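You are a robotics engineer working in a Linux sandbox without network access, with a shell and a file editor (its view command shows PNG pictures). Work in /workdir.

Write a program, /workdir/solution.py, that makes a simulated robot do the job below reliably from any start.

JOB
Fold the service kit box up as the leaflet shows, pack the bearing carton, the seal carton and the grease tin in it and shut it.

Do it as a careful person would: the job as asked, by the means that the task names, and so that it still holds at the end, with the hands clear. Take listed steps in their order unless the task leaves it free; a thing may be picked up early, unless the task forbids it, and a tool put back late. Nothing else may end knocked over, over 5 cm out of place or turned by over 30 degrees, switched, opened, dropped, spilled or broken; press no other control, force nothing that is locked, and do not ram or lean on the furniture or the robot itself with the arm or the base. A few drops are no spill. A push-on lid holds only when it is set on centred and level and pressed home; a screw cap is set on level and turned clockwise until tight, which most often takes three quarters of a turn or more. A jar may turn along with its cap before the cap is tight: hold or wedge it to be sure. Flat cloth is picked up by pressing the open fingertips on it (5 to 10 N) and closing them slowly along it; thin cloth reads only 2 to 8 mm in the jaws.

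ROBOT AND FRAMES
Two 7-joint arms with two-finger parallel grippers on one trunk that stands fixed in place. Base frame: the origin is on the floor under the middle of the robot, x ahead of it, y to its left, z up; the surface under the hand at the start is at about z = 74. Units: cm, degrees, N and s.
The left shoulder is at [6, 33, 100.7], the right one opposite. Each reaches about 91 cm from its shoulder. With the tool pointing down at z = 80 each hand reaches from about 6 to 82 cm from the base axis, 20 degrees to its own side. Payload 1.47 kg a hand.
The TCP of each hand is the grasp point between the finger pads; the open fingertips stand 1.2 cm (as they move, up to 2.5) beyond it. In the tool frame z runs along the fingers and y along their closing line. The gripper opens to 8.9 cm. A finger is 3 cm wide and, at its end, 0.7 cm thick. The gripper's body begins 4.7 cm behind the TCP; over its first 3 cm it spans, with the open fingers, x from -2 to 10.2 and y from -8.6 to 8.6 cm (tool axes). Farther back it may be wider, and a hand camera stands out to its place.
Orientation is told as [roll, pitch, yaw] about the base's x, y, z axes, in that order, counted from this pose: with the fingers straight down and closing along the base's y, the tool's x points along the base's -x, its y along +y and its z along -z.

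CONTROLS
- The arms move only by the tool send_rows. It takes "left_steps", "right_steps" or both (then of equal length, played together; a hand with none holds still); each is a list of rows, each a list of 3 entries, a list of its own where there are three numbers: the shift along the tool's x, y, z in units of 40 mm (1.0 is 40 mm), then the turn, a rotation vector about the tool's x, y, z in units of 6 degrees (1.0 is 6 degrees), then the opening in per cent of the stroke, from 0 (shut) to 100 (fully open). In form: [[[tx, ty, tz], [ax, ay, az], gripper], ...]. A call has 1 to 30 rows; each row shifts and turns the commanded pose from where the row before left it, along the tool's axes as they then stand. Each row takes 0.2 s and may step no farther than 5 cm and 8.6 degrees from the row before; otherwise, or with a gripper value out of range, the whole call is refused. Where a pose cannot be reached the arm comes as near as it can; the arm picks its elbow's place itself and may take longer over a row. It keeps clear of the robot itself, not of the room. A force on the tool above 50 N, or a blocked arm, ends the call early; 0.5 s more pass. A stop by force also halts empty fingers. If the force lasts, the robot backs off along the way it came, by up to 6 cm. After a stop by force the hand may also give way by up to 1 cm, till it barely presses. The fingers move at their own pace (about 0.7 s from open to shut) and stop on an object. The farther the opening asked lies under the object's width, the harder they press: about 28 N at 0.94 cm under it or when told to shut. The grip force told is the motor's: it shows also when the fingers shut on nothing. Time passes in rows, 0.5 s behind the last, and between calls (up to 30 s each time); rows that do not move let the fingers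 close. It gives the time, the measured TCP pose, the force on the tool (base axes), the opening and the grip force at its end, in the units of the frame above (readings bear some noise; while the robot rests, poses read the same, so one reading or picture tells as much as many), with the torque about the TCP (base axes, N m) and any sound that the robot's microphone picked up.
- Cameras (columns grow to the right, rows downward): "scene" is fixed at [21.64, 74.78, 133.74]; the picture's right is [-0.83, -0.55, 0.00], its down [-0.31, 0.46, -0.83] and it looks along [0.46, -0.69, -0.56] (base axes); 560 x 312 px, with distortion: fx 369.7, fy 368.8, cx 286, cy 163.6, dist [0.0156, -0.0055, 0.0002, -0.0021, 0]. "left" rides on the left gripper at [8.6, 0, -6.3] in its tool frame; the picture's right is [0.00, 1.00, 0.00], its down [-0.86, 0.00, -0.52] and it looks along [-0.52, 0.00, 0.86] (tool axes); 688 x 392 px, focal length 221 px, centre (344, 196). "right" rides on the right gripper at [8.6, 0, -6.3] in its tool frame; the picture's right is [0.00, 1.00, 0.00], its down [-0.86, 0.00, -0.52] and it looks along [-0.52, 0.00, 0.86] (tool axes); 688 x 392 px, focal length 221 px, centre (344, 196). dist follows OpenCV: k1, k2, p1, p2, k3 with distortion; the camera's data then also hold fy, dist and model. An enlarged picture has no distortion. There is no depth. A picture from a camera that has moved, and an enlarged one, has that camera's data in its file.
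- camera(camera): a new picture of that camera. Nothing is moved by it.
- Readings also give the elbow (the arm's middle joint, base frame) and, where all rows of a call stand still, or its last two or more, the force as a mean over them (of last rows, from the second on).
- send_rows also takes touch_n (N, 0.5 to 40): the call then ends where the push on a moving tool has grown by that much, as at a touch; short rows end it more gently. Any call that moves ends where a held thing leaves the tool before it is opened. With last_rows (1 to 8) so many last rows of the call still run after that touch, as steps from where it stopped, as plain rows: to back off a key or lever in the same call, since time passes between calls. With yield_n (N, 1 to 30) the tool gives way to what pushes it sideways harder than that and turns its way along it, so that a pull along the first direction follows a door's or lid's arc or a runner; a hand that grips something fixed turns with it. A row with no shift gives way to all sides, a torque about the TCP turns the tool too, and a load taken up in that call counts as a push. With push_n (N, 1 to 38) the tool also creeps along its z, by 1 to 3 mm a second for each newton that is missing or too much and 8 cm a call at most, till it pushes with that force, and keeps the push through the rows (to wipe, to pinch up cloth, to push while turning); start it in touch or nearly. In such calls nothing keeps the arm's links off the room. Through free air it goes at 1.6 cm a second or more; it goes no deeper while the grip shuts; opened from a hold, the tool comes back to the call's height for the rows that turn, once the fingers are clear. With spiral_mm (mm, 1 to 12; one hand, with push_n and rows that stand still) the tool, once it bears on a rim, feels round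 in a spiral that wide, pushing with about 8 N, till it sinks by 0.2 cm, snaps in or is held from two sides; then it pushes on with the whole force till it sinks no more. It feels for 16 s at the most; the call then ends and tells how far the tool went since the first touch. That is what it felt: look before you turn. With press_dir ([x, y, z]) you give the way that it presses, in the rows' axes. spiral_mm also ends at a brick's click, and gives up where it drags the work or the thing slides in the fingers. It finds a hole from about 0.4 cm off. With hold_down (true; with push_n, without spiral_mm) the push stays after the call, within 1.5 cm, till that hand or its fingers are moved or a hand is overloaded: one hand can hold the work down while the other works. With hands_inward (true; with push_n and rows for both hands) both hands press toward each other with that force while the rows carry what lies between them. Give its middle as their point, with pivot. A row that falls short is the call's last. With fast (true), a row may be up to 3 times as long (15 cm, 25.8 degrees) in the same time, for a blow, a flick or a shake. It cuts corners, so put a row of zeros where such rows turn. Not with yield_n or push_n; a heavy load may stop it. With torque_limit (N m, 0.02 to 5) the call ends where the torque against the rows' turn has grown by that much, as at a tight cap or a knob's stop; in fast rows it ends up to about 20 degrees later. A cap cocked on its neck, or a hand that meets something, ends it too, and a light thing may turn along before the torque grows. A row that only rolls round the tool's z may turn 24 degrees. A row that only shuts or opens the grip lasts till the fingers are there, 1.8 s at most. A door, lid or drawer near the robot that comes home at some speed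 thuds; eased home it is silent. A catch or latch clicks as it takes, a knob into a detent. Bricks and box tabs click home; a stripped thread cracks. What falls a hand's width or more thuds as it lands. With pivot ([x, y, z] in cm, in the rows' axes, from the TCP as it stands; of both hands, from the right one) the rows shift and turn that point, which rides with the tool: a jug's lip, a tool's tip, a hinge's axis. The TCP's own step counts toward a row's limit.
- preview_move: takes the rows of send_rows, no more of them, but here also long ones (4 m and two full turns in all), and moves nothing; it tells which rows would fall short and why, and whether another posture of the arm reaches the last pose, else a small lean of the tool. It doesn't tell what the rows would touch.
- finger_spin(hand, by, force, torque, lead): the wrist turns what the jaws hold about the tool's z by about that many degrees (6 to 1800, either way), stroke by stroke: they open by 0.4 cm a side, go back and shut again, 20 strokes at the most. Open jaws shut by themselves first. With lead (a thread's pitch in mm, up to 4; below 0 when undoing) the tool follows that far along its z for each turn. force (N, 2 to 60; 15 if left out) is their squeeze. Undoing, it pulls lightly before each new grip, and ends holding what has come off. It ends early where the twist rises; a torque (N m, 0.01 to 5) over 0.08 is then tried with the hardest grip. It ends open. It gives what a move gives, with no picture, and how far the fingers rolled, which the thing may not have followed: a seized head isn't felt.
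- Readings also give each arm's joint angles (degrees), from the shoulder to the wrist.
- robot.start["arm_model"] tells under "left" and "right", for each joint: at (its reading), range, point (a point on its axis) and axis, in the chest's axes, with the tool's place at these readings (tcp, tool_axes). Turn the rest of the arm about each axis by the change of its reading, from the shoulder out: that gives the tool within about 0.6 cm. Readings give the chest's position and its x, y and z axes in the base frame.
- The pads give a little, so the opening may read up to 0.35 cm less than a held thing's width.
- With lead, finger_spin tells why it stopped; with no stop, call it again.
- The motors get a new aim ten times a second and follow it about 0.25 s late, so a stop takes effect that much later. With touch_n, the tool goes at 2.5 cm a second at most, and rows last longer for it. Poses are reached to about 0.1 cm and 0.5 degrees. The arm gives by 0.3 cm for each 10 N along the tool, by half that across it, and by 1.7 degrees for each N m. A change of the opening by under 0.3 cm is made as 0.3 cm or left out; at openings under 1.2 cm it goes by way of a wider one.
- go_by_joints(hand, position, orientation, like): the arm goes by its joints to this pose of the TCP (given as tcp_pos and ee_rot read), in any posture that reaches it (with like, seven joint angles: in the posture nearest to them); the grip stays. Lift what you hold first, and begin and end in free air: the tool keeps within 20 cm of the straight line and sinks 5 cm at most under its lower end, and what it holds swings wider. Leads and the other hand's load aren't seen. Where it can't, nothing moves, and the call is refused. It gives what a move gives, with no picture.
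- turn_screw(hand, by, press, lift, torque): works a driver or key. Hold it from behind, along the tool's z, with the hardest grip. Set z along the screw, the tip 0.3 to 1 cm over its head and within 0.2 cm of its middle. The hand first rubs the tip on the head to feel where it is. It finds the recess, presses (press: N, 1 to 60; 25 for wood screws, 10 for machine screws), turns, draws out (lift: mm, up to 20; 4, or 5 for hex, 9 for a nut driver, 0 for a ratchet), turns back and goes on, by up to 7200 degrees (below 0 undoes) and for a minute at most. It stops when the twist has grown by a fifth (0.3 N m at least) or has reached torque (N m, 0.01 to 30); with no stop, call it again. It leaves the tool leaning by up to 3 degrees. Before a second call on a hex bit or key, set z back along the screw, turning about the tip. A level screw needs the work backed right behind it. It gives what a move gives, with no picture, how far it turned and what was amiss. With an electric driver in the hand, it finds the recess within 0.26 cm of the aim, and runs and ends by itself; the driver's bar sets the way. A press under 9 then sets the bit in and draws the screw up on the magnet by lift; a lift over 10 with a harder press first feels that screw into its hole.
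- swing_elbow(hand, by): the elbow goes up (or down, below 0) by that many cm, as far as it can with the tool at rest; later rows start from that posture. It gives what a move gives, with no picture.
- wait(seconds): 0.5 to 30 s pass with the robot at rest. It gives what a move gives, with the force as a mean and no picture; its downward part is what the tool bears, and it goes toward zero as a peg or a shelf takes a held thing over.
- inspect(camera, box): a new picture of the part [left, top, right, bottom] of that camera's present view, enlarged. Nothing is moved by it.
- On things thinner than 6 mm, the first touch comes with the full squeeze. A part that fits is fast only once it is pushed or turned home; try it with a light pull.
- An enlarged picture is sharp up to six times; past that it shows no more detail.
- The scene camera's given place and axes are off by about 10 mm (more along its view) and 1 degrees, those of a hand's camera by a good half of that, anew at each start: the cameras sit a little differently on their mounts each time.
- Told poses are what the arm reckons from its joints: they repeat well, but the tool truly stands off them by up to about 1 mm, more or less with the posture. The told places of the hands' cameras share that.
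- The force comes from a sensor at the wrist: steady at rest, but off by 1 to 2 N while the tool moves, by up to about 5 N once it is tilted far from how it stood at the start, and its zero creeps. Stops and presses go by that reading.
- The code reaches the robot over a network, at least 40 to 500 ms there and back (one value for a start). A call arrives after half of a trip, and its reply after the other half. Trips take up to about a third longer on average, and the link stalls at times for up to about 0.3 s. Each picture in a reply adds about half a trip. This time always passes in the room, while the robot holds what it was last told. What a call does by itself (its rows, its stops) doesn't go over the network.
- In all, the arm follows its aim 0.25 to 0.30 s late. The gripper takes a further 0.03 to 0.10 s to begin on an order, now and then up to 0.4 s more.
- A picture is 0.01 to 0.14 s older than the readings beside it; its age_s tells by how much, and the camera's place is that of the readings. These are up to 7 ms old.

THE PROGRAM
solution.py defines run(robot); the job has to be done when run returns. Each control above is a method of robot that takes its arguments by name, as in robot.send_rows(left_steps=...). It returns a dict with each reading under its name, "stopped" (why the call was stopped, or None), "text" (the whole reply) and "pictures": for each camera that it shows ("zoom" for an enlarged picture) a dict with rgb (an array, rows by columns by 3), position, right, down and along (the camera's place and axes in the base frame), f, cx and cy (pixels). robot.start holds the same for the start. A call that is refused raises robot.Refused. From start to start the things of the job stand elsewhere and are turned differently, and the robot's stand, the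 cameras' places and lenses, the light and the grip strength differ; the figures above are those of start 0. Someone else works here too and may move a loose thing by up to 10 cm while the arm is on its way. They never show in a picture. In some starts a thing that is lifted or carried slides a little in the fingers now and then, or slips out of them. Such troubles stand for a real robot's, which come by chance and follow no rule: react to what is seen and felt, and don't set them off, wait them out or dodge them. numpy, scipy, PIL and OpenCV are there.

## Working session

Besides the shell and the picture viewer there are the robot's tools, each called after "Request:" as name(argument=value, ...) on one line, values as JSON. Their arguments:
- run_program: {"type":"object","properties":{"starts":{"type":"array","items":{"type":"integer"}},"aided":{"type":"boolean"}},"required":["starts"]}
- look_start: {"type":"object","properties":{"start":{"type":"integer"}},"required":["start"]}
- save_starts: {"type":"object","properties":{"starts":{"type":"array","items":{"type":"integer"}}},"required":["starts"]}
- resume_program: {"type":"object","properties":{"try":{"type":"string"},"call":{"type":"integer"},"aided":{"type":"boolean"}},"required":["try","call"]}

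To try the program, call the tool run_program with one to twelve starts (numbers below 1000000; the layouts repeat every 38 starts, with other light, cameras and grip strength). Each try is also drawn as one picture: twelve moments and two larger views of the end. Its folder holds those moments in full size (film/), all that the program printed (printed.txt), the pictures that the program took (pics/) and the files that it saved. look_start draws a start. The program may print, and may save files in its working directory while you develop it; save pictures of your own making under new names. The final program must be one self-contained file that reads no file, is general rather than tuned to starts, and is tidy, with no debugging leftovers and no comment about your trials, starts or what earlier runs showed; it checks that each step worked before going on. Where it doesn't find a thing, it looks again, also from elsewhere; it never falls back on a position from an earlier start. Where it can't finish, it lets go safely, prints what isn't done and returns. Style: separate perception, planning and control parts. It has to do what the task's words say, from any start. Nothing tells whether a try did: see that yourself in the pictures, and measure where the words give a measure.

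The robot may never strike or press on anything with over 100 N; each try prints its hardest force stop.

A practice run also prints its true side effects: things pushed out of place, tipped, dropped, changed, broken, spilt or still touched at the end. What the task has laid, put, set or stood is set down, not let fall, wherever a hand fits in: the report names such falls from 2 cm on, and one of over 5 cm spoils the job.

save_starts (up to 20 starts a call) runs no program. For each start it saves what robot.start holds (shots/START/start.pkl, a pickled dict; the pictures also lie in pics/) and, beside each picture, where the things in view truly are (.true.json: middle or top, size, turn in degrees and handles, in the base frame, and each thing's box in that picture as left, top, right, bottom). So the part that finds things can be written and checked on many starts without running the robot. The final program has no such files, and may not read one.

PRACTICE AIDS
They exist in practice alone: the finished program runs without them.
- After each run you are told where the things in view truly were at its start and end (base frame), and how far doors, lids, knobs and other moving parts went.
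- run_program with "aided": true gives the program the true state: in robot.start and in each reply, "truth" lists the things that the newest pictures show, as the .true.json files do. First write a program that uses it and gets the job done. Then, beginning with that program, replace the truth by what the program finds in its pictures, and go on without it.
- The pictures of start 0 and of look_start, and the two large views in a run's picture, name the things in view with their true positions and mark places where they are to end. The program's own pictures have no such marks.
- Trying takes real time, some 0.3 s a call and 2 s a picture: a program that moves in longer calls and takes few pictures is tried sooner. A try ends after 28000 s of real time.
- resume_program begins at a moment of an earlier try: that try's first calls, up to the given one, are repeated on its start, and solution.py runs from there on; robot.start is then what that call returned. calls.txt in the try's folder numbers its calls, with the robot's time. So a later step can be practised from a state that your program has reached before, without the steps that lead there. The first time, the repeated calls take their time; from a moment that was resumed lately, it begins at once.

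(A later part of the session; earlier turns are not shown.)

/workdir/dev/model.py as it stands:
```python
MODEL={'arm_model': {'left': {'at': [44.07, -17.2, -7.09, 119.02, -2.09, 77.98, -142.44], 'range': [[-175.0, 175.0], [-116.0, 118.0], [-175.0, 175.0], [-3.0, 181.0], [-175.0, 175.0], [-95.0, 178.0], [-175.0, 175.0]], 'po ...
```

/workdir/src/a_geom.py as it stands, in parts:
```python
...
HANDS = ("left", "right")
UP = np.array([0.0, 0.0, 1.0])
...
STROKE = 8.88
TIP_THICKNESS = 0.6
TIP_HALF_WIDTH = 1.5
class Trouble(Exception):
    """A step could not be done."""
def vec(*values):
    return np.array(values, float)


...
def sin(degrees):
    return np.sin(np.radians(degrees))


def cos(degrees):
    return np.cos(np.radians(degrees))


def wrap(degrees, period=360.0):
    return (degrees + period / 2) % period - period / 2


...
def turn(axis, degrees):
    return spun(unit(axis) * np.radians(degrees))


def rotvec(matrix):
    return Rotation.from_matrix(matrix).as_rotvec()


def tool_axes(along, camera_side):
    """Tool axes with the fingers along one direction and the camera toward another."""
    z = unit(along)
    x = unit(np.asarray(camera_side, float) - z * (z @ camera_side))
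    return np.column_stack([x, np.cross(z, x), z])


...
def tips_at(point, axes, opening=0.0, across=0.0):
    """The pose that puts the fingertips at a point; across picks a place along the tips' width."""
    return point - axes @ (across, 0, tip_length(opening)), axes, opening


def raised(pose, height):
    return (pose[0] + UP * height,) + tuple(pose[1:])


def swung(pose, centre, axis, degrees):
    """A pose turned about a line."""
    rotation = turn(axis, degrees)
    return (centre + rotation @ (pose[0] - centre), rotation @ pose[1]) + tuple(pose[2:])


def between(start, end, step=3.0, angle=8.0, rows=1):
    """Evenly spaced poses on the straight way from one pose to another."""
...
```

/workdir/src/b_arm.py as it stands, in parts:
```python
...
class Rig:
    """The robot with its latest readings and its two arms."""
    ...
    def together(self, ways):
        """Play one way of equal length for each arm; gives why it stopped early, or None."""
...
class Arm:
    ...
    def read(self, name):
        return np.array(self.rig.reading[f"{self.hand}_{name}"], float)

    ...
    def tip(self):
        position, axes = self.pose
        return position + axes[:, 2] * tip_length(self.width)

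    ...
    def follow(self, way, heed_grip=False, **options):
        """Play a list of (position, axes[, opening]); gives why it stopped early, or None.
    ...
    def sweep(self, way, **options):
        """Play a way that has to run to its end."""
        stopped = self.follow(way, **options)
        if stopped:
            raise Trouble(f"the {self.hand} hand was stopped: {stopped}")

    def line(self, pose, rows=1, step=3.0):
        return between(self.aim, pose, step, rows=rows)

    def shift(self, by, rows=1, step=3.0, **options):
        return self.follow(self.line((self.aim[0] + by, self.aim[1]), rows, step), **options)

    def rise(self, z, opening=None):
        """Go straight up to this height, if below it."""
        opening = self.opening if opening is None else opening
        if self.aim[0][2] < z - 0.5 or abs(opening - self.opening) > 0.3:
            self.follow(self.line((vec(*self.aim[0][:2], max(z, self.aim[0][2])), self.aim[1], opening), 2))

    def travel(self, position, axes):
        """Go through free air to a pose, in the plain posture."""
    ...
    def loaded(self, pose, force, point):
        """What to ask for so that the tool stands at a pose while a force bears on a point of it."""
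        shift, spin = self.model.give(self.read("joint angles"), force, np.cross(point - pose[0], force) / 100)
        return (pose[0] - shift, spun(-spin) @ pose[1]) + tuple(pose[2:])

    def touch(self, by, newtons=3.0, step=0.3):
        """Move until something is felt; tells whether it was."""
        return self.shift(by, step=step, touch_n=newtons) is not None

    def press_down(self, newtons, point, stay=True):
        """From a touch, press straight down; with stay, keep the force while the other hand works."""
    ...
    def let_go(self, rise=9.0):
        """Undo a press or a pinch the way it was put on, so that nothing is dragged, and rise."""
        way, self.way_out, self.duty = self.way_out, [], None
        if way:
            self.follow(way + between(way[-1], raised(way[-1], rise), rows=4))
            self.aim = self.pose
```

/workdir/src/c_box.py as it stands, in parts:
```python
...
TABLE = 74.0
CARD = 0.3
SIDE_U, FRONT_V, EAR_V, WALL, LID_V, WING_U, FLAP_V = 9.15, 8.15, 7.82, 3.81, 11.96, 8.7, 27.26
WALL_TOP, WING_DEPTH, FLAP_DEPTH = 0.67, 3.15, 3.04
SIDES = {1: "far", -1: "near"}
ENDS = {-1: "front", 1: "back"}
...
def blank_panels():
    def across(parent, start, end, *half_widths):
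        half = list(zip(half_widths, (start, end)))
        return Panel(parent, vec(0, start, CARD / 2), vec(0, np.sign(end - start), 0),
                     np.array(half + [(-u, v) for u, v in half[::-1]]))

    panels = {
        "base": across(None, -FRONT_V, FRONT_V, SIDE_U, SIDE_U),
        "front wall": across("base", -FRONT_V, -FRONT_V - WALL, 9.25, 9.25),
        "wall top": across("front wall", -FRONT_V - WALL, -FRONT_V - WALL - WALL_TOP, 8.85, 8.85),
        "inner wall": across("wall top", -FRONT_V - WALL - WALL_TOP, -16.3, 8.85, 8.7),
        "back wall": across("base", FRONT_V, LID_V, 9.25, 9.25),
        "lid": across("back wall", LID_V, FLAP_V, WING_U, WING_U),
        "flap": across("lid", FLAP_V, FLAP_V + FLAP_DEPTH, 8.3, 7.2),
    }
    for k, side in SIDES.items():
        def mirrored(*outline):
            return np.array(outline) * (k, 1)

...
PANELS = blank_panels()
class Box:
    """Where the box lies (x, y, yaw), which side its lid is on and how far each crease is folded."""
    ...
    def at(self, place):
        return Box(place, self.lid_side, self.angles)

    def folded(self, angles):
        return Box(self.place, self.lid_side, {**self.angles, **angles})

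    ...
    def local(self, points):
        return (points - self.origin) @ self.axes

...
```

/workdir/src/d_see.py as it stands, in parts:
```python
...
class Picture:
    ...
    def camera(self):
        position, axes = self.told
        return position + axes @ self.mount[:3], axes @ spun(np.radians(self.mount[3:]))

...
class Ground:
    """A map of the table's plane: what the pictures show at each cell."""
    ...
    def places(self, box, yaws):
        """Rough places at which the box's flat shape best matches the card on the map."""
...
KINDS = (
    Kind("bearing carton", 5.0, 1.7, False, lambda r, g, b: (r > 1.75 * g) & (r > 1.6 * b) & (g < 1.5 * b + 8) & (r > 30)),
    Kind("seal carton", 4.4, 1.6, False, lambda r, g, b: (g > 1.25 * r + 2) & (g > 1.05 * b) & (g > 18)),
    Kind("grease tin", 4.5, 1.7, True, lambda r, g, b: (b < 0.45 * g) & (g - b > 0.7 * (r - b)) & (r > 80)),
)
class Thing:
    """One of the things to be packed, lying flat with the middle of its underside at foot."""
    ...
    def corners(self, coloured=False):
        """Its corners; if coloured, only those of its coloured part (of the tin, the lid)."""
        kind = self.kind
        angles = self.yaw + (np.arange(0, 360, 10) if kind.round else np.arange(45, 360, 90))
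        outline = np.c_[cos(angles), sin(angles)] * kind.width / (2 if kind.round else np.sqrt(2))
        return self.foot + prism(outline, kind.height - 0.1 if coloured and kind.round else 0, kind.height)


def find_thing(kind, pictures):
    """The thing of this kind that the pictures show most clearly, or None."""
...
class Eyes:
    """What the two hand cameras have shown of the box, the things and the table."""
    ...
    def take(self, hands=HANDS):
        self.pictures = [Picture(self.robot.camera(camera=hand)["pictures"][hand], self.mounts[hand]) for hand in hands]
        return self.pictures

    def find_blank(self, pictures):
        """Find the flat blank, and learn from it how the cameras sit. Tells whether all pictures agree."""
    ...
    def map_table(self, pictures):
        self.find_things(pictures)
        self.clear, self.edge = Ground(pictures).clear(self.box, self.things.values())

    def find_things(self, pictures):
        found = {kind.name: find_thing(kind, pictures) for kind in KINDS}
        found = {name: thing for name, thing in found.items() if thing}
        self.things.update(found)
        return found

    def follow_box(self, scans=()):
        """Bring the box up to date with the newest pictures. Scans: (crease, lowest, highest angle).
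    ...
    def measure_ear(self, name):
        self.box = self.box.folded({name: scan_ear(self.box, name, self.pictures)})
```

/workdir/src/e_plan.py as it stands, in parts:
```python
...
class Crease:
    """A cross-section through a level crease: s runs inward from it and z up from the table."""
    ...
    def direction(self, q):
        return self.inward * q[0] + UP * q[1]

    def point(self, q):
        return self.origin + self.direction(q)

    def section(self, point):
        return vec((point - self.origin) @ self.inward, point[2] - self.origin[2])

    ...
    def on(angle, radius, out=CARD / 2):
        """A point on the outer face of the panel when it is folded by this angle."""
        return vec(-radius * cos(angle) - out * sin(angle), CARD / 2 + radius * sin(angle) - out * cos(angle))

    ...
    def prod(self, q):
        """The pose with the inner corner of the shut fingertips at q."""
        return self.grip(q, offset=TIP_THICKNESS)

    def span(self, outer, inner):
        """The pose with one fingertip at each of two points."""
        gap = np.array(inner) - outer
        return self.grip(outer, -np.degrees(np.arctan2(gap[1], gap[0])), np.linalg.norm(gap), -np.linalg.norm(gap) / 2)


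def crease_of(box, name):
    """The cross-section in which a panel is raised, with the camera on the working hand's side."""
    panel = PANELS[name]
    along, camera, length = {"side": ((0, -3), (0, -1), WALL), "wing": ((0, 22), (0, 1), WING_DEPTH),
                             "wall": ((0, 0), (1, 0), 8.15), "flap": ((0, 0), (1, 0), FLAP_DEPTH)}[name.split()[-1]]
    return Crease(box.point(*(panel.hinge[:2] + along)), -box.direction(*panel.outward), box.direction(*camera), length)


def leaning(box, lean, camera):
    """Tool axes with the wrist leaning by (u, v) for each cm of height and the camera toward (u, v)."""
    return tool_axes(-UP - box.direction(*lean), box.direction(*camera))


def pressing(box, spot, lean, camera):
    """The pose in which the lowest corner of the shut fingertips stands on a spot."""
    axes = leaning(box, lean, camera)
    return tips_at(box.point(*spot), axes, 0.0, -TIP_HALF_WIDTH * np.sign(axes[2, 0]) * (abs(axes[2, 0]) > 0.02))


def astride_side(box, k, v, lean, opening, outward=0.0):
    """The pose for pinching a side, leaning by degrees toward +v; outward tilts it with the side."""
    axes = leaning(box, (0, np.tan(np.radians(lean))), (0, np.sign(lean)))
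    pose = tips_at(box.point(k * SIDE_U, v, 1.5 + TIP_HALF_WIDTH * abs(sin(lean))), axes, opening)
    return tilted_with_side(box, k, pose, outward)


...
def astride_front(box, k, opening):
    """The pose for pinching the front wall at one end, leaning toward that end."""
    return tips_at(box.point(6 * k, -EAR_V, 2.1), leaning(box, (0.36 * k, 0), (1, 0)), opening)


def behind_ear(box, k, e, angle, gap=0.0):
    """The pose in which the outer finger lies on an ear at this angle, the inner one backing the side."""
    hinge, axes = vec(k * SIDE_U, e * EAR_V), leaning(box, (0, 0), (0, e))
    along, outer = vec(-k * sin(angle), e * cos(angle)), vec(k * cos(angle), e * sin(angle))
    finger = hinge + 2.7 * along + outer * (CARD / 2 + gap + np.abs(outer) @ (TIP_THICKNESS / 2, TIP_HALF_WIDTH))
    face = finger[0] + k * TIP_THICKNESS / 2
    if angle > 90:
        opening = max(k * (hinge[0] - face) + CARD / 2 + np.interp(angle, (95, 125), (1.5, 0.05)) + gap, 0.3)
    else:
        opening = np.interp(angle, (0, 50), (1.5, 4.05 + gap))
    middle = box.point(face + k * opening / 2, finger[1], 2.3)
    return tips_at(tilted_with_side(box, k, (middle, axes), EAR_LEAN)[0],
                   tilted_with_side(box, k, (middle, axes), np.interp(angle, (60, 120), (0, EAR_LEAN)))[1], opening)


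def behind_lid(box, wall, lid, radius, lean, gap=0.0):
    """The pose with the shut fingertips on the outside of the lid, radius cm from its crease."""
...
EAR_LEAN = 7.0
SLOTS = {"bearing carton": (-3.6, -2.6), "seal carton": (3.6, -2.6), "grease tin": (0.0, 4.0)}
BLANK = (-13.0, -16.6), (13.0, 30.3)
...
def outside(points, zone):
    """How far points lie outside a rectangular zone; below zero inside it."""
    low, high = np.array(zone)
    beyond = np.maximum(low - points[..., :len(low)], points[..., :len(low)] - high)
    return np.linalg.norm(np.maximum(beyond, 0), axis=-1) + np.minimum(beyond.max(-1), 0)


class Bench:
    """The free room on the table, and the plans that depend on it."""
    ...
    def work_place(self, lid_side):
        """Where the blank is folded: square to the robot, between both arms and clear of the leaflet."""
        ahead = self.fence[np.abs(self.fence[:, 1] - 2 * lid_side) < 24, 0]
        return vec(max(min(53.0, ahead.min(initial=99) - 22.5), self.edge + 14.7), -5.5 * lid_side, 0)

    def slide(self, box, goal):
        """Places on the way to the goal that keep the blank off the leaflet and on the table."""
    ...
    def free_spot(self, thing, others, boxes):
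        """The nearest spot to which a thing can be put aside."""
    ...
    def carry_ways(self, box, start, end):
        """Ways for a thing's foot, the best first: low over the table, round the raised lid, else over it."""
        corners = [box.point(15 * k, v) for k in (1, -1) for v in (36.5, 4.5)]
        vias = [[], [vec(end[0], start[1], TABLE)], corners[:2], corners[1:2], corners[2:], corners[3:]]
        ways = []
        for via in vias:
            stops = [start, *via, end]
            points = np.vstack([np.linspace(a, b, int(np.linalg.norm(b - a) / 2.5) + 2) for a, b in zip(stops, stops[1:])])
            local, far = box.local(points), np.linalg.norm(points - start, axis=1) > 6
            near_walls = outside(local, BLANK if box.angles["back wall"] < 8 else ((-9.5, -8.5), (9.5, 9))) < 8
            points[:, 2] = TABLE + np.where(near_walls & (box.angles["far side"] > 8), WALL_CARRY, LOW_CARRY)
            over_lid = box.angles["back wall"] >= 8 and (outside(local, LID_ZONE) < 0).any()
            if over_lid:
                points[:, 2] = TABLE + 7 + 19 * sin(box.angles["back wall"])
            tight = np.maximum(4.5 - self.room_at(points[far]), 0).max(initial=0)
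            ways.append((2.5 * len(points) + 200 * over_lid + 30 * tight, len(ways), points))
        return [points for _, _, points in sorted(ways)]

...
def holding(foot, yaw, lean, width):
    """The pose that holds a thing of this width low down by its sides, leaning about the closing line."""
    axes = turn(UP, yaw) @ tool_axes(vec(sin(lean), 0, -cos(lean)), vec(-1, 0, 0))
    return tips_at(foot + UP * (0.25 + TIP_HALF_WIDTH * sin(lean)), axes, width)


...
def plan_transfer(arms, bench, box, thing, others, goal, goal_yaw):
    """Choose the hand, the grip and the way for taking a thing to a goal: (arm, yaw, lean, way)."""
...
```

```bash
cd /workdir && python3 - <<'E'
s=open('src/e_plan.py').read()
s=s.replace('"""The pose in which the outer finger lies on an ear at this angle, the inner one backing the side."""','"""The pose with one finger\'s back on an ear at this angle; past 90 the other finger backs the side."""')
open('src/e_plan.py','w').write(s)
E
cat > src/f_skill.py <<'E'


# ======================================================================
# Control: what the hands do to the box and the things
# ======================================================================

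HOVER = TABLE + 12.0


class Hands:
    """Both hands and their cameras. One hand works from the box's front end, the other from its lid end."""

    def __init__(self, robot):
        self.rig, self.eyes = Rig(robot), Eyes(robot)
        self.arms = list(self.rig.arms.values())
        self.front = self.back = self.bench = None

    @property
    def box(self):
        return self.eyes.box

    def other(self, arm):
        return self.front if arm is self.back else self.back

    # ------------------------------------------------------------------ looking

    def survey(self):
        """Find the blank, the things and the free table, from several places."""
        eyes = self.eyes
        pictures = list(eyes.pictures)
        for trial in range(3):
            if not eyes.find_blank(pictures):
                pictures = self.view_table(46 + 6 * trial, 22, (-1, 0))
                eyes.find_blank(pictures)
            self.back, self.front = self.arms[::self.box.lid_side]
            for height, turned in ((28, False), (18, True)):
                for arm, v in ((self.front, -12), (self.back, 26)):
                    x, y, z = self.box.point(-5, v, height)
                    arm.travel(vec(np.clip(x, 36, 60), arm.side * max(arm.side * y, 8), z),
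                               tool_axes(-UP, vec(0, arm.side, 0) if turned else vec(1, 0, 0)))
                pictures += eyes.take()
            if eyes.find_blank(pictures):
                break
            pictures = list(eyes.pictures)
        else:
            raise Trouble("the blank was not found")
        pictures += self.view_table(44, 36, (-1, 0))
        eyes.map_table(pictures)
        self.bench = Bench(eyes.clear, eyes.edge)

    def view_table(self, x, y, camera):
        """Pictures from high above both ends of the table."""
        for arm in self.arms:
            arm.let_go()
            arm.rise(TABLE + 28, STROKE)
            arm.travel(vec(x, arm.side * y, TABLE + 28), tool_axes(-UP, vec(camera[0], arm.side * camera[1], 0)))
        return self.eyes.take()

    def look(self, *scans, arms=None):
        """See where the box lies now; if that fails, look again from above its ends."""
        self.eyes.take([arm.hand for arm in arms or self.arms])
        if self.eyes.follow_box(scans):
            return
        for height in (20, 28):
            for arm in self.arms:
                if not arm.way_out:
                    self.park(arm, height)
            self.eyes.take()
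            if self.eyes.follow_box(scans):
                return
        raise Trouble("the box does not look as it should")

    def find(self, kind):
        """Where a thing lies now; if the newest pictures do not show it, look from elsewhere."""
        found = find_thing(kind, self.eyes.pictures)
        for view in ((44, 36, (-1, 0)), (46, 16, (0, 1)), (58, 30, (1, 0)), (58, 20, (-1, 0))):
            found = found or find_thing(kind, self.view_table(*view))
        if not found:
            raise Trouble(f"the {kind.name} was not found")
        self.eyes.things[kind.name] = found
        return found

    # ------------------------------------------------------------------ getting there

    def park(self, arm, height=20):
        """Wait beyond the hand's own end of the box, looking at it."""
        e = 1 if arm is self.back else -1
        spot = vec(np.clip(self.box.origin[0], 38, 56), arm.side * max(24, arm.side * self.box.point(0, 6 + 26 * e)[1]), TABLE + height)
        arm.let_go()
        if np.linalg.norm(arm.aim[0] - spot) > 3 or arm.aim[1][1, 0] * arm.side < 0.95:
            arm.rise(HOVER + 2, STROKE)
            arm.travel(spot, tool_axes(-UP, vec(0, arm.side, 0)))

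    def step_back(self, arm, v, height=15):
        """Draw a hand back over the middle line of the box, without turning it."""
        arm.let_go(6)
        lifted = vec(*arm.aim[0][:2], max(arm.aim[0][2], TABLE + 10))
        arm.follow([(lifted, arm.aim[1])] + between((lifted, arm.aim[1]), (self.box.point(0, v, height), arm.aim[1], STROKE)))

    def approach(self, arm, pose_at, height=HOVER):
        """Bring a hand over a pose at the box. Unless the box is held, look once more: it may have moved."""
        arm.let_go()
        for _ in range(3):
            position, axes, opening = pose_at(self.box)
            arm.rise(height, opening)
            arm.travel(vec(*position[:2], max(position[2] + 5, height)), axes)
            if not self.other(arm).way_out:
                self.look()
            pose = pose_at(self.box)
            if np.linalg.norm(pose[0] - position) < 2.5:
                return pose
        raise Trouble("the box keeps moving")

    def hold(self, arm, spot, lean, newtons, camera=None):
        """Pin the card down at a spot with the shut fingertips."""
        if arm.duty == spot:
            return
        self.park(self.other(arm))
        pose = self.approach(arm, lambda box: pressing(box, spot, lean, camera or (0, np.sign(lean[1]))))
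        arm.sweep(arm.line(raised(pose, 0.7), 5))
        arm.touch(-UP * 1.6)
        arm.press_down(newtons, self.box.point(*spot))
        arm.duty = spot
        self.look()

    def pinch(self, arm, pose_at, upright_at=None):
        """Take a wall between the fingers. pose_at(box, opening) gives the pose."""
        pose = self.approach(arm, lambda box: pose_at(box, 4.0), TABLE + 10)
        arm.sweep(arm.line(raised(pose, 3.5), 3) + between(raised(pose, 3.5), pose, rows=4))
        arm.way_out = [(upright_at or pose_at)(self.box, opening) for opening in (0.0, 0.0, 0.0, 1.0, 2.5, 4.0, 4.0)]
        arm.follow(arm.line(pose_at(self.box, 0.0), 6))
        if not 0.1 < arm.width < 1.5:
            raise Trouble("the wall is not between the fingers")

    # ------------------------------------------------------------------ moving the blank

    def drag(self, goal):
        """Slide the box over the table under the fingertips of both hands."""
        u = np.clip(self.bench.edge + 4 - min(self.box.point(0, v)[0] for v in (-3, 20)), -5, 0)
        grips = {self.front: ((u, -3, CARD), (0, -0.25), (0, -1)), self.back: ((u, 20, CARD), (0, 0.25), (0, 1))}
        for arm in sorted(grips, key=lambda arm: arm.side * (arm.aim[0][1] - self.box.point(*grips[arm][0])[1])):
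            position, axes, _ = pressing(self.box, *grips[arm])
            arm.rise(HOVER, 0.0)
            arm.travel(vec(*position[:2], HOVER), axes)
        before = self.box
        self.look()
        if np.abs(self.box.place - before.place).max() > 3:
            return
        for arm, grip in grips.items():
            arm.sweep(arm.line(raised(pressing(self.box, *grip), 0.7), 4))
            arm.touch(-UP * 1.6)
            arm.press_down(9, self.box.point(*grip[0]), stay=False)
        box = self.box
        boxes = [box.at(place) for place in self.bench.slide(box, goal)]

        def riding(pose, to):
            rotation = to.axes @ box.axes.T
            return (to.origin + rotation @ (pose[0] - box.origin), rotation @ pose[1]) + tuple(pose[2:])

        stopped = self.rig.together({arm: [riding(arm.aim, to) for to in boxes] for arm in grips})
        for arm in grips:
            arm.way_out = [raised(arm.aim, 0.5), raised(arm.aim, 1.0)]
            arm.let_go(12)
        if not stopped:
            self.eyes.box = boxes[-1]
        self.look()

    # ------------------------------------------------------------------ breaking a crease

    def heave(self, arm, push=9.0, end=45.0, tilt=4.0, opening=5.0):
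        """With the far side pinned, lever the whole blank up by its near edge, held by friction."""
        def crease_at(box):
            return Crease(box.point(SIDE_U, 0), box.direction(1, 0), box.direction(0, -1), 2 * SIDE_U + WALL)

        def finger(q):
            return crease.grip(q, -tilt, opening, -opening / 2)

        def arc(angle, give):
            along, across = vec(cos(angle), -sin(angle)), vec(sin(angle), cos(angle))
            q = crease.on(angle, length, CARD / 2 - corner - 0.01) + give * along
            return arm.loaded(finger(q), -crease.direction(push * along + 1.2 * min(1, angle / 12) * across), crease.point(q))

        def pushing(angle):
            return (unloaded - arm.force) @ crease.direction((cos(angle), -sin(angle)))

        crease, corner = crease_at(self.box), TIP_THICKNESS * sin(tilt)
        length = crease.length
        self.approach(arm, lambda box: finger((-length - 0.7, 0)))
        arm.sweep(arm.line(finger((-length - 0.7, corner + 1)), 4))
        unloaded = arm.force
        arm.sweep(arm.line(finger((-length - 0.7, corner - 0.1)), 4))
        crease.origin[2] = arm.tip[2] - arm.width / 2 * sin(tilt) - corner
        for s in np.arange(-0.5, 1.0, 0.2):
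            arm.sweep(arm.line(finger((s - length, corner + 0.01)), 2))
            if pushing(0) > 1.5:
                break
        crease.origin += crease.inward * (crease.section(arm.tip)[0] - arm.width / 2 * cos(tilt) + length)
        give = 0.0
        for _ in range(4):
            arm.sweep(arm.line(arc(0, give), 4))
            if abs(push - pushing(0)) < 1:
                break
            give += np.clip((push - pushing(0)) * 0.05, -0.3, 0.3)
        angles = np.r_[0, 1.5, 4, 7, 10, 13, 16, 20, np.arange(25, end, 5), end]
        for start, stop in zip(angles, angles[1:]):
            arm.sweep([arc(angle, give) for angle in np.linspace(start, stop, 7)[1:]])
            if pushing(stop) < 0.3:
                arm.shift(-crease.inward * 2.5 + UP * 2, 3)
                return
            give += np.clip((push - pushing(stop)) * 0.04, -0.15, 0.15)
        way = [arc(angle, give * angle / end) for angle in np.linspace(end, 8, 24)[1:]]
        arm.follow(way + between(way[-1], (way[-1][0] - crease.inward * 2.5, way[-1][1]), rows=6))

    def tip_over(self, arm, name, degrees, lift=0.0):
        """With a panel pinned by the other hand, turn the pinched box about that panel's crease."""
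        panel, start = PANELS[name], arm.aim
        centre, axis = self.box.point(*panel.hinge), np.cross(UP, self.box.direction(*panel.outward))

        def arc(first, last):
            return [raised(swung(start, centre, axis, angle), lift * sin(angle))
                    for angle in np.linspace(first, last, int(abs(last - first) / 2.2) + 2)[1:]]

        arm.follow(arc(0, degrees))
        reached = np.degrees(np.linalg.norm(rotvec(start[1].T @ arm.aim[1])))
        self.other(arm).let_go()
        arm.follow(arc(reached, 0))
        arm.let_go(7)

    # ------------------------------------------------------------------ folding

    def lift(self, arm, name, newtons, tilt=15.0, opening=5.0):
        """Raise a panel whose edge already stands off the table upright, on a slanted fingertip."""
        crease, rest = crease_of(self.box, name), self.box.angles[name]
        length, face = crease.length, vec(-sin(tilt), cos(tilt))

        def finger(q):
            return crease.grip(q, -tilt, opening, -opening / 2)

        depth = min(1.0, (crease.on(rest, length)[1] - TIP_THICKNESS * sin(tilt) - 0.05) / cos(tilt))
        start = crease.on(rest, length) - face * depth - (0.7, 0)
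        self.approach(arm, lambda box: finger(start))
        way = arm.line(finger(start + (0, 1.5)), 4) + between(finger(start + (0, 1.5)), finger(start), rows=3)
        for angle in np.r_[rest, rest, np.arange(rest + 3, 90, 4), 90]:
            late = np.clip((angle - 45) / (45 - tilt), 0, 1)
            slope = (tilt + 14) * (1 - late) + (90 - angle) * late
            force = newtons * min(1, (angle - rest + 1) / 12) / sin(slope + angle) * (1 + 0.15 * late)
            q = (crease.on(angle, length) - face * (depth * (1 - late) + 0.8 * late) if angle < 90 - tilt
                 else crease.on(angle, length - 0.8))
            way.append(arm.loaded(finger(q), -force * crease.direction((cos(slope), sin(slope))), crease.point(q)))
        arm.follow(way)
        arm.shift(-crease.inward * 3 + UP * 1.5, 3)

    def overbend(self, arm, name, peak, newtons=0.0, seconds=0.0):
        """Fold a raised panel inward past upright, and if asked press it flat for a while."""
        crease, rest = crease_of(self.box, name), min(self.box.angles[name], 85)
        top = crease.length - 0.6
        start = crease.prod(crease.on(rest, top) - (1.0, 0))
        self.approach(arm, lambda box: start, TABLE + 8)
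        way = [crease.prod(crease.on(angle, np.interp(angle, (110, 150), (top, top - 0.2))))
               for angle in np.r_[np.arange(rest, peak, 8), peak]]
        arm.sweep(arm.line(start, 4) + way)
        for _ in range(8):
            felt = arm.force[2]
            if not newtons or felt > newtons - 2:
                break
            there = vec(*way[-1][0][:2], arm.pose[0][2] - 0.25 * (felt < 12)), way[-1][1]
            arm.follow(arm.line(arm.loaded(there, min(newtons, felt + 14) * UP, arm.tip), 4))
        if seconds:
            self.rig.call("wait", seconds=seconds)
        arm.follow(arm.line(way[-1], 3) + way[::-1] + [start, raised(start, 3)])

    def fold_ear(self, arm, k, e, start, peak, back_to):
        """Sweep an ear inward from outside while the other hand has its side."""
        first = self.approach(arm, lambda box: behind_ear(box, k, e, start, 1.2), TABLE + 10)
        arm.sweep(arm.line(raised(first, 3), 3) + between(raised(first, 3), first, rows=4))
        arm.follow([behind_ear(self.box, k, e, angle) for angle in np.r_[np.arange(start, peak, 8), peak]])
        last = behind_ear(self.box, k, e, back_to)
        arm.follow([behind_ear(self.box, k, e, angle) for angle in np.arange(peak, back_to, -10)]
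                   + [raised(last, z) for z in (0, 1, 2, 3, 4)])

    def hook_front(self, arm, degrees):
        """Push the front wall upright and bend its upper part over the ears."""
        crease, rest = crease_of(self.box, "front wall"), self.box.angles["front wall"]
        start = crease.prod(crease.on(rest, 7.3) - (1.2, 0))
        self.approach(arm, lambda box: start)
        way = [crease.prod(crease.on(angle, 7.3)) for angle in np.r_[np.arange(rest, 90, 8), 90]]
        for angle in np.r_[np.arange(8, degrees, 8), degrees]:
            q = vec(0, WALL) + crease.on(90 + angle, 3.6)
            way.append(arm.loaded(crease.prod(q), -5 * crease.direction((cos(angle), -sin(angle))), crease.point(q)))
        arm.follow(arm.line(start, 4) + way)
        arm.follow(way[-2::-2] + [start, raised(start, 3)])

    def roll_front(self, arm):
        """Hold the front wall up with one finger and roll the inner wall down inside with the other."""
        crease, angles = crease_of(self.box, "front wall"), self.box.angles
        rest, bent = angles["front wall"], np.clip(angles["wall top"] + angles["inner wall"] - 10, 25, 80)
        wide = 8.6 * vec(cos(58), sin(58))

        def inner(total):
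            top = min(90, bent + 10 + (total - bent - 10) * 0.7)
            return vec(0, WALL) + WALL_TOP * vec(sin(top), cos(top)) + crease.on(90 + total, 3.0)

        outer = crease.on(rest, 3.2) - (1.0, 0)
        start = crease.span(outer, outer + wide)
        back = (start[0] - 7 * start[1][:, 2],) + start[1:]
        self.approach(arm, lambda box: back)
        way = [crease.span(crease.on(angle, 3.2), crease.on(angle, 3.2) + wide) for angle in np.linspace(rest, 90, 9)]
        arm.sweep(arm.line(back, 4) + between(back, start, rows=6) + way)
        arm.follow(arm.line(crease.span(crease.on(90, 3.2), inner(bent)), 6))
        arm.follow([crease.span((-0.15, min(np.interp(total, (bent, 90, 130), (3.3, 2.0, 1.6)), inner(total)[1])), inner(total))
                    for total in np.arange(bent, 136, 5)])
        for s, z in ((3.2, 1.3), (2.9, 0.55), (2.4, 0.5), (2.0, 0.65), (1.6, 0.8), (1.2, 0.85), (0.8, 0.85), (0.3, 0.85)):
            arm.follow(arm.line(crease.span((-0.1, z), (s, z)), 3))
        arm.follow([crease.span((outer, 0.6), (s, 0.6)) for outer, s in ((-0.3, 1.3),) * 3 + ((-1.5, 2.5),) * 3])
        arm.shift(UP * 6)

    def seat_front(self, arm):
        """Press on the rolled wall till its tabs are in their slots; gives the height of its top."""
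        crease = crease_of(self.box, "front wall")
        arm.sweep(arm.line(self.approach(arm, lambda box: crease.grip((0.6, 4.8))), 4))
        for z in np.arange(4.2, 2.6, -0.2):
            arm.follow(arm.line(crease.grip((0.6, z)), 2))
            if arm.force[2] > 21:
                break
        height = arm.tip[2] - TABLE
        arm.shift(UP * 6, 4)
        return height

    # ------------------------------------------------------------------ moving the things

    def transfer(self, kind, goal_at, goal_yaw=None):
        """Carry a thing low over the table to a goal and set it down; tells whether it stayed in the hand."""
        thing, width = self.find(kind), kind.width
        others = [other for name, other in self.eyes.things.items() if name != kind.name]
        for _ in range(4):
            goal = goal_at(thing, others)
            arm, yaw, lean, way = plan_transfer(self.arms, self.bench, self.box, thing, others, goal, goal_yaw)
            if arm.side * self.other(arm).aim[0][1] > -20:
                self.park(self.other(arm))
            grab = holding(thing.foot, yaw, lean, width)
            arm.rise(HOVER + 5, STROKE)
            arm.travel(grab[0] + UP * 13, grab[1])
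            self.eyes.take([arm.hand])
            before, thing = thing, self.find(kind)
            if np.linalg.norm(arm.aim[0] - grab[0] - UP * 13) < 0.5 and np.linalg.norm((thing.foot - before.foot)[:2]) < 1.5:
                break
        else:
            return False
        yaw += 0 if kind.round else wrap(thing.yaw - yaw, 90)
        floor = CARD * (outside(self.box.local(thing.foot), BLANK) < -2)
        foot, end_yaw = vec(*thing.foot[:2], TABLE + floor), yaw if goal_yaw is None else goal_yaw
        grab = holding(foot, yaw, lean, width)[:2]
        arm.sweep(arm.line(raised(grab, 3) + (width + 2,), 4))
        if arm.follow(arm.line(raised(grab, 0.1), 8), touch_n=6.0) or arm.follow([grab + (width - 0.6,)] * 5):
            arm.shift(UP * 10)
            return False
        route = [holding(vec(*foot[:2], foot[2] + z), yaw, lean, width)[:2] for z in np.linspace(0.3, way[0][2] - foot[2], 4)]
        route += [holding(point, np.interp(i, (1, 8), (yaw, end_yaw)), lean, width)[:2] for i, point in enumerate(way)]
        route += [holding(way[-1], end_yaw, lean, width)[:2]] * 2
        route += between(route[-1], holding(goal + UP * 1.3, end_yaw, lean, width)[:2], rows=4)
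        kept = abs(arm.width - width) < 0.5 and not arm.follow(route, heed_grip=True) and arm.width > width - 0.45
        arm.touch(-UP * (arm.tip[2] - TABLE - TIP_HALF_WIDTH * sin(lean) - 0.05), 2.5, 0.2)
        arm.follow([arm.aim + (width + 0.9,)] * 4)
        arm.shift(UP * 13, 5)
        return kept

    # ------------------------------------------------------------------ shutting

    def shut_lid(self):
        """Bring the lid over, tuck its flap in behind the front wall and press it down."""
        front, back = self.front, self.back
        self.park(back)
        rim = 0, -8.3, 4.1
        pose = self.approach(front, lambda box: tips_at(box.point(*rim), leaning(box, (0, -0.3), (0, -1)), 0.0, -0.9))
        front.sweep(front.line(raised(pose, 0.7), 4))
        front.touch(-UP * 1.5)
        front.press_down(22, self.box.point(*rim))
        box = self.box
        wall, lid = box.angles["back wall"], max(box.angles["lid"], 0)

        def on_lid(angle):
            return behind_lid(box, 91, angle, 5, 25)

        def flap_pusher(v):
            return tips_at(box.point(0, v, 4.4), leaning(box, (0, 0), (0, -1)), 0.0, -TIP_HALF_WIDTH)

        first = behind_lid(box, wall, lid, 14, 55, 1.5)
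        out = (first[0] - 5 * first[1][:, 2] + box.direction(0, 3),) + first[1:]
        back.rise(HOVER, 0.0)
        back.travel(*raised(out, 5)[:2])
        way = back.line(out) + between(out, first)
        way += [behind_lid(box, angle, lid, np.interp(angle, (40, 90), (14, 10)), 55) for angle in np.linspace(wall, 90, 20)]
        way += between(way[-1], behind_lid(box, 90, lid, 5, 55), rows=6)
        way += [behind_lid(box, 93, angle - 3, 5, np.interp(angle, (0, 60), (55, 25))) for angle in np.linspace(lid, 60, 20)]
        back.sweep(way)
        back.way_out = [raised(on_lid(60), 3)]
        front.let_go(0.1)
        front.shift(box.direction(0, -3.5))
        front.sweep(front.line(flap_pusher(-10.5)))
        back.sweep([on_lid(angle) for angle in np.linspace(60, 75, 6)])
        front.sweep(front.line(flap_pusher(-7.0), 14))
        front.way_out = [raised(flap_pusher(-10), 1)]
        angle, v = 75, -7.0
        while back.tip[2] - TABLE > 5.2:
            if back.force[2] < 16 and angle < 105:
                angle += 4
                back.sweep([on_lid(angle)] * 3)
            elif v < -6.0:
                v, angle = v + 0.3, 77
                back.sweep([on_lid(angle)] * 3)
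                front.sweep(front.line(flap_pusher(v), 3))
            else:
                raise Trouble("the flap does not go in")
        front.let_go(5)
        for angle in range(90, 112, 4):
            back.follow([on_lid(angle)] * 3)
            if back.force[2] > 12:
                break
        back.way_out = []
        back.shift(UP * 1.5, 6)
        back.shift(UP * 12, 6)
E
cat > src/g_job.py <<'E'


# ======================================================================
# The job: its steps, each checked and tried again
# ======================================================================

class Job(Hands):
    """Folding the box in the leaflet's order, packing it and shutting it."""

    def __init__(self, robot):
        super().__init__(robot)
        self.kept = 0.5
        self.ear_kept = None

    def steps(self):
        return [("find the blank", self.survey),
                ("fold the sides up", self.fold_sides),
                ("fold the ears in", self.fold_ears),
                ("roll the front wall over and lock it", self.fold_front),
                ("fold the wings and the flap", self.fold_lid_parts),
                ("fold the back wall", self.fold_back),
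                ("pack the cartons and the tin", self.pack),
                ("shut the lid", self.shut)]

    def angle(self, name):
        return self.box.angles[name]

    def until(self, done, action, tries, what):
        """Repeat an action until its result is seen; after trouble, free the hands and look anew."""
        for trial in range(tries):
            if done():
                return
            try:
                action(trial)
            except Trouble as trouble:
                print(f"{what}: {trouble}")
                self.stand_back()
                self.look(*[(name, -2, 130) for name in PANELS if name in what and "ear" not in what and name != "base"])
        if not done():
            raise Trouble(f"{what} did not work")

    def stand_back(self):
        for arm in sorted(self.arms, key=lambda arm: bool(arm.duty)):
            arm.let_go()
            arm.rise(HOVER + 2)
        for arm in self.arms:
            self.park(arm)

    def square_up(self, slack=(2.0, 2.5, 6.0)):
        """Have the box at the work place, with none of the things in the way."""
        def goal():
            return self.bench.work_place(self.box.lid_side)

        def boxes():
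            return [self.box] + [self.box.at(place) for place in self.bench.slide(self.box, goal())]

        def in_the_way():
            swept = boxes()
            return [thing.kind for thing in self.eyes.things.values() if self.bench.in_the_way(thing.foot, swept)]

        def tidy(_):
            if in_the_way():
                self.transfer(in_the_way()[0], lambda thing, others: self.bench.free_spot(thing, others, boxes()))
                self.stand_back()
                self.look()
                self.eyes.find_things(self.eyes.pictures)
            else:
                self.stand_back()
                self.drag(goal())

        for kind in KINDS:
            if kind.name not in self.eyes.things:
                self.find(kind)
        self.until(lambda: (np.abs(self.box.place - goal()) < slack).all() and not in_the_way(), tidy, 12, "making room")

    # ------------------------------------------------------------------ the panels

    def break_crease(self, name):
        """New creases are too stiff to be lifted: pin the panel and turn the rest of the box about it."""
        front, back = self.front, self.back
        k = -1 if "near" in name else 1
        if name == "far side":
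            self.hold(back, (11, 1.5, CARD), (0, 0.35), 30)
            self.heave(front)
            self.step_back(front, -16)
            back.let_go()
        elif name == "near side":
            self.hold(back, (-11, 1.5, CARD), (0, 0.35), 30)
            self.pinch(front, lambda box, opening: astride_side(box, 1, -4, -20, opening))
            self.tip_over(front, name, 36)
        elif name == "front wall":
            self.hold(front, (2, -10, CARD), (0, -0.6), 30)
            self.pinch(back, lambda box, opening: astride_side(box, -1, 3, 30, opening))
            self.tip_over(back, name, 48)
        elif name == "back wall":
            self.hold(back, (-1, 10.2, CARD), (0, 0.8), 24, (1, 0))
            self.pinch(front, lambda box, opening: astride_side(box, -1, -4, -35, opening))
            self.tip_over(front, name, 60)
        elif name == "flap":
            self.hold(back, (0, 29, CARD), (0, 0.35), 24, (1, 0))
            self.pinch(front, lambda box, opening: astride_side(box, -1, 0, -20, opening))
            self.tip_over(front, name, 43)
        else:
            self.hold(back, (10.5 * k, 20, CARD), (0.12 * k, 0.3), 24)
            self.pinch(front, lambda box, opening: astride_front(box, -k, opening))
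            self.tip_over(front, name, 37, 0.6)
        self.stand_back()
        self.look((name, -2, 42))

    def hold_for(self, name):
        """Hold the box down with the hand that does not work on this panel; gives the one that does."""
        if "wing" in name or name == "flap":
            self.hold(self.front, (0, 15.5, CARD), (0, -0.45), 30)
            return self.back
        self.hold(self.back, (0, 4, CARD), (0, 0.4), 30)
        return self.front

    def look_after(self, arm, *scans):
        self.step_back(arm, -16 if arm is self.front else 34)
        self.look(*scans)

    def raise_panel(self, name):
        """Bring a panel from flat to the slant at which it rests once it has been upright."""
        def advance(trial):
            if self.angle(name) < (7 if trial < 3 else 12):
                self.break_crease(name)
                return
            arm = self.hold_for(name)
            self.lift(arm, name, (2 if name == "front wall" else 4.5) + 0.7 * trial)
            self.look_after(arm, (name, 2, 74))

        self.until(lambda: self.angle(name) > 30, advance, 8, f"raising the {name}")

    def stand_up(self, name):
        """Overbend a panel, harder each time, till it rests upright."""
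        self.raise_panel(name)
        if self.angle(name) < 70:
            self.kept = self.angle(name) / 90
        efforts = [(125, 0, 0), (138, 0, 0), (150, 0, 0), (150, 14, 3), (150, 28, 12), (150, 38, 28)]
        first = int(np.interp(self.kept, (0.5, 0.53, 0.58, 0.63, 0.68), (4.5, 3.5, 2.5, 1.5, 0.5))) - ("wing" in name)
        for effort in efforts[max(first, 0):]:
            if self.angle(name) > 88:
                return
            arm = self.hold_for(name)
            self.until(lambda: arm.duty == effort, lambda _: self.bend(arm, name, effort), 2, f"folding the {name}")
            arm.duty = None
        if self.angle(name) < 78:
            raise Trouble(f"the {name} does not stay up")

    def bend(self, arm, name, effort):
        self.hold_for(name)
        self.overbend(arm, name, *effort)
        self.look_after(arm, (name, 34, 126))
        arm.duty = effort

    def fold_sides(self):
        self.square_up((1.0, 1.5, 2.5))
        for name in ("far side", "near side"):
            self.stand_up(name)
            self.eyes.box = self.box.folded({name.replace("side", f"{end} ear"): -40 for end in ENDS.values()})
            for end in ENDS.values():
                self.eyes.measure_ear(name.replace("side", f"{end} ear"))

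    def fold_ears(self):
        self.stand_back()
        self.look()
        self.square_up()
        self.ear_kept = 1.06 * self.kept
        for k, side in SIDES.items():
            for e, end in ENDS.items():
                name = f"{side} {end} ear"
                self.until(lambda: self.angle(name) > 64, lambda trial: self.turn_ear(k, e, name, trial), 4, f"folding the {name}")

    def turn_ear(self, k, e, name, trial):
        arm = self.back if e > 0 else self.front
        holder = self.other(arm)
        self.pinch(holder, lambda box, opening: astride_side(box, k, -2.5 * e, -22 * e, opening, EAR_LEAN),
                   lambda box, opening: astride_side(box, k, -2.5 * e, -22 * e, opening, -1))
        self.eyes.box = self.box.folded({f"{SIDES[k]} side": 90 - EAR_LEAN})
        peak = min(80 / self.ear_kept + 8 * trial, 168)
        self.fold_ear(arm, k, e, -55 if self.angle(name) < 25 else 0, peak, 60)
        for hand in (arm, holder):
            self.step_back(hand, 17 if hand is self.back else -17, 13)
        self.look((f"{SIDES[k]} side", 70, 118))
        self.eyes.measure_ear(name)

    def fold_front(self):
        self.stand_back()
        self.look()
        self.square_up()
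        self.raise_panel("front wall")
        self.locked = False
        self.until(lambda: self.locked, self.roll_and_lock, 6, "locking the front wall")

    def roll_and_lock(self, trial):
        arm = self.hold_for("front wall")
        if self.angle("front wall") < 75 and self.angle("wall top") + self.angle("inner wall") < 28:
            self.hook_front(arm, 105 + 8 * trial)
            self.look_after(arm, ("wall top", 0, 80), ("front wall", 22, 70))
            return
        if self.angle("front wall") < 75:
            self.roll_front(arm)
            self.eyes.box = self.box.folded({"wall top": 80, "inner wall": 98})
            self.look_after(arm, ("front wall", 30, 94))
        if self.angle("front wall") < 75:
            self.eyes.box = self.box.folded({"wall top": 54})
            self.look(("inner wall", -4, 90), ("front wall", 30, 74))
            return
        clicks = self.rig.clicks
        height = self.seat_front(arm)
        self.eyes.box = self.box.folded({"wall top": 90, "inner wall": 89})
        self.look_after(arm, ("front wall", 30, 94))
        self.locked = self.angle("front wall") > 82 and (self.rig.clicks > clicks or height < 4.2)

    def fold_lid_parts(self):
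        self.stand_back()
        self.look()
        self.square_up()
        for name in ("near wing", "far wing", "flap"):
            self.until(lambda: self.angle(name) > 7, lambda _: self.break_crease(name), 3, f"breaking the {name}")
        for name in ("near wing", "far wing"):
            self.stand_up(name)
        self.raise_panel("flap")

    def fold_back(self):
        self.stand_back()
        self.look()
        self.square_up()
        self.until(lambda: self.angle("back wall") > 12, lambda _: self.break_crease("back wall"), 3, "breaking the back wall")

    # ------------------------------------------------------------------ packing and shutting

    def packed(self, kind):
        thing = self.eyes.things[kind.name]
        return (outside(self.box.local(thing.corners()), ((-7.6, -6.9), (7.6, 7.7))) < 0).all()

    def pack(self):
        def put_in(_):
            kind = next(kind for kind in KINDS if not self.packed(kind))
            self.transfer(kind, lambda thing, others: self.box.point(*SLOTS[kind.name], CARD), self.box.place[2])
            self.stand_back()
            self.step_back(self.front, -6, 20)
            self.look()
            for kind in KINDS:
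                self.find(kind)

        self.until(lambda: all(map(self.packed, KINDS)), put_in, 9, "packing")

    def shut(self):
        def close(_):
            self.shut_lid()
            self.eyes.box = self.box.folded({"back wall": 90, "lid": 92, "flap": 87})
            self.stand_back()
            self.look(("lid", 0, 96), ("back wall", 30, 94))

        self.until(lambda: self.angle("back wall") + self.angle("lid") > 174, close, 3, "shutting the lid and the back wall")


def run(robot):
    job = Job(robot)
    steps = job.steps()
    try:
        while steps:
            steps[0][1]()
            steps.pop(0)
        print("The box is folded, packed and shut.")
    except (Trouble, robot.Refused) as trouble:
        print(f"Stopped: {trouble}. Not done: {'; '.join(name for name, _ in steps)}.")
        for arm in job.arms:
            arm.let_go()
            arm.rise(HOVER + 2)
E
cat > dev/hooks.py <<'E'


# ---------------------------------------------------------------- dev only
import time as _time, pickle as _pickle, copy as _copy
_T = {}
_AB = {'far side':'fS','near side':'nS','far front ear':'fFE','near front ear':'nFE','far back ear':'fBE','near back ear':'nBE','front wall':'FW','wall top':'WT','inner wall':'IW','back wall':'BW','lid':'LID','far wing':'fW','near wing':'nW','flap':'FL'}
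_J = []
def _note(reply):
    for t in reply.get('truth') or []:
        _T[t['name'].replace('service kit box', '').strip()] = t
def _tname(n, ls):
    far, near = ('right', 'left') if ls > 0 else ('left', 'right')
    return n.replace('far', far).replace('near', near).replace('wing', 'lid wing').replace('flap', 'lid flap')
def _tplace(ls):
    if '' not in _T: return None
    A = [(0, 0)]; B = [_T['']['centre'][:2]]
    for n, p in {'back wall': (0, 8.15), 'front wall': (0, -8.15), 'left side': (-9.15, 0), 'right side': (9.15, 0)}.items():
        if n in _T and np.linalg.norm(np.array(_T[n]['pivot'][:2]) - B[0]) - np.hypot(*p) < 0.15: A.append(p); B.append(_T[n]['pivot'][:2])
    A = np.array(A, float); B = np.array(B, float); A0 = A - A.mean(0); B0 = B - B.mean(0)
    a = np.degrees(np.arctan2((A0[:, 0] * B0[:, 1] - A0[:, 1] * B0[:, 0]).sum(), (A0 * B0).sum())) if len(A) > 2 else _T['']['yaw']
    c = B.mean(0) - turn(UP, a)[:2, :2] @ A.mean(0)
    return vec(c[0], c[1], wrap(a, 180))
def _true(n):
    t = _T.get(_tname(n, _J[0].box.lid_side)); return t['now'] if t else float('nan')
def _state(names=None):
    return ' '.join(f"{_AB[n]}={_true(n):.0f}" for n in (names or _AB) if names or abs(_true(n)) > 2) if _T else ''
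class _Spy:
    def __init__(s, robot): s._r = robot; s.start = robot.start; s.Refused = robot.Refused; s.n = 0; _note(robot.start)
    def __getattr__(s, c):
        def call(**k):
            try: r = getattr(s._r, c)(**k)
            except s._r.Refused as e:
                print('   REFUSED', c, k.get('hand'), str(e)[:150]); raise
            s.n += 1; _note(r)
            if r.get('stopped') and 'touch_n' not in k: print(f'   STOP@{s.n}', r['stopped'][:110])
            for l in r['text'].split('\n'):
                if re.search('short by|heard:', l): print(f'   !!@{s.n}', l[:130])
            return r
        return call
def _wrap(cls, name, after):
    plain = getattr(cls, name)
    def f(self, *a, **k):
        out = plain(self, *a, **k); after(self, out, *a, **k); return out
    setattr(cls, name, f)
def _looked(eyes, ok, scans=()):
    b = eyes.box; tp = _tplace(b.lid_side); big = []
    for n, ab in _AB.items():
        t = _true(n); e = b.angles[n]
        if n in [s[0] for s in scans] or (abs(e - t) > 4 and 'ear' not in n): big.append(f"{ab}={e:.0f}" + (f"/{t:.0f}" if _T else ''))
    err = b.place - tp if tp is not None else b.place
    if not ok or big or np.abs(err[:2]).max() > 0.15 and _T:
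        print(f"  look@{eyes.robot.n}", '' if ok else 'BAD', eyes.agreement, err.round(2), *big)
    _pickle.dump((b.place, b.lid_side, b.angles, eyes.mounts, {n: (t.foot, t.yaw) for n, t in eyes.things.items()}, tp, {n: _true(n) for n in _AB}, scans, len(eyes.pictures)), open(f'look{eyes.robot.n:04d}.pkl', 'wb'))
_wrap(Eyes, 'follow_box', _looked)
_wrap(Eyes, 'measure_ear', lambda e, o, n: print(f"  ear {_AB[n]}={e.box.angles[n]:.0f}/{_true(n):.0f}"))
def _surveyed(j, o):
    tp = _tplace(j.box.lid_side)
    print('survey', j.box.place.round(1), j.box.lid_side, None if tp is None else (j.box.place - tp).round(2), 'edge', j.eyes.edge, 'goal', j.bench.work_place(j.box.lid_side), *[m.round(2) for m in j.eyes.mounts.values()],
          *[(n[0], (t.foot[:2] - (_T[n]['centre'][:2] if n in _T else 0)).round(1)) for n, t in j.eyes.things.items()])
    _pickle.dump((j.eyes.clear, j.eyes.edge), open('table.pkl', 'wb'))
_wrap(Hands, 'survey', _surveyed)
for _n in ('drag', 'heave', 'tip_over', 'lift', 'overbend', 'fold_ear', 'hook_front', 'roll_front', 'seat_front', 'transfer', 'shut_lid'):
    def _said(j, out, *a, _n=_n, **k):
        args = [(_AB.get(x, x) if isinstance(x, str) else x.name[0] if isinstance(x, Kind) else round(float(x))) for x in a if isinstance(x, (str, int, float, Kind))]
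        print(f"{_n}@{j.eyes.robot.n}", *args, '' if out is None else out if isinstance(out, (bool, np.bool_)) else round(out, 2), '|', _state([x for x in a if isinstance(x, str)]) if _n != 'transfer' else '', j.box.place.round(1) if _n == 'drag' else '')
    _wrap(Hands, _n, _said)
_run = run
def run(robot):
    _init = Job.__init__; _steps = Job.steps
    def init(j, r):
        _init(j, r); _J[:] = [j]
        if RESUME:
            place, ls, angles, mounts, things, clear, edge = _pickle.loads(bytes.fromhex(RESUME))
            j.eyes.box = Box(place, ls, angles)
            for h in HANDS: j.eyes.mounts[h][:] = mounts[h]
            j.eyes.things = {k.name: Thing(k, *things[k.name]) for k in KINDS if k.name in things}
            j.bench = Bench(np.unpackbits(clear).reshape(Ground.SHAPE) > 0, edge); j.back, j.front = j.arms[::ls]
            SETUP(j)
    def steps(j):
        def timed(name, f):
            def g():
                print(f'== {name} @{j.eyes.robot.n} t={j.rig.reading.get("t")}'); f()
            return name, g
        return [timed(*s) for s in _steps(j)[FIRST:LAST]]
    Job.__init__ = init; Job.steps = steps
    if RESUME:
        robot.start.update({k: v for k, v in MODEL.items() if k not in robot.start})
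        if not all(h in robot.start.get('pictures', {}) for h in HANDS):
            robot.start['pictures'] = {h: robot.camera(camera=h)['pictures'][h] for h in HANDS}
    _run(_Spy(robot)); print('end', _state(), 'cpu', round(_time.process_time()))
RESUME = None; FIRST = 0; LAST = 99; SETUP = lambda j: None
E
cat > mk.sh <<'E'
#!/bin/sh
# mk.sh final | mk.sh [python line appended after the dev hooks]
cd /workdir; S="src/a_geom.py src/c_box.py src/d_see.py src/e_plan.py src/b_arm.py src/f_skill.py src/g_job.py"
if [ "$1" = final ]; then cat $S > solution.py; else cat $S dev/model.py dev/hooks.py > solution.py; printf '%s\n' "$@" >> solution.py; fi
python3 -m py_compile solution.py
E
./mk.sh "LAST=2" && python3 -m pyflakes solution.py 2>&1 | head
```

```text
python3.13: No module named pyflakes
```

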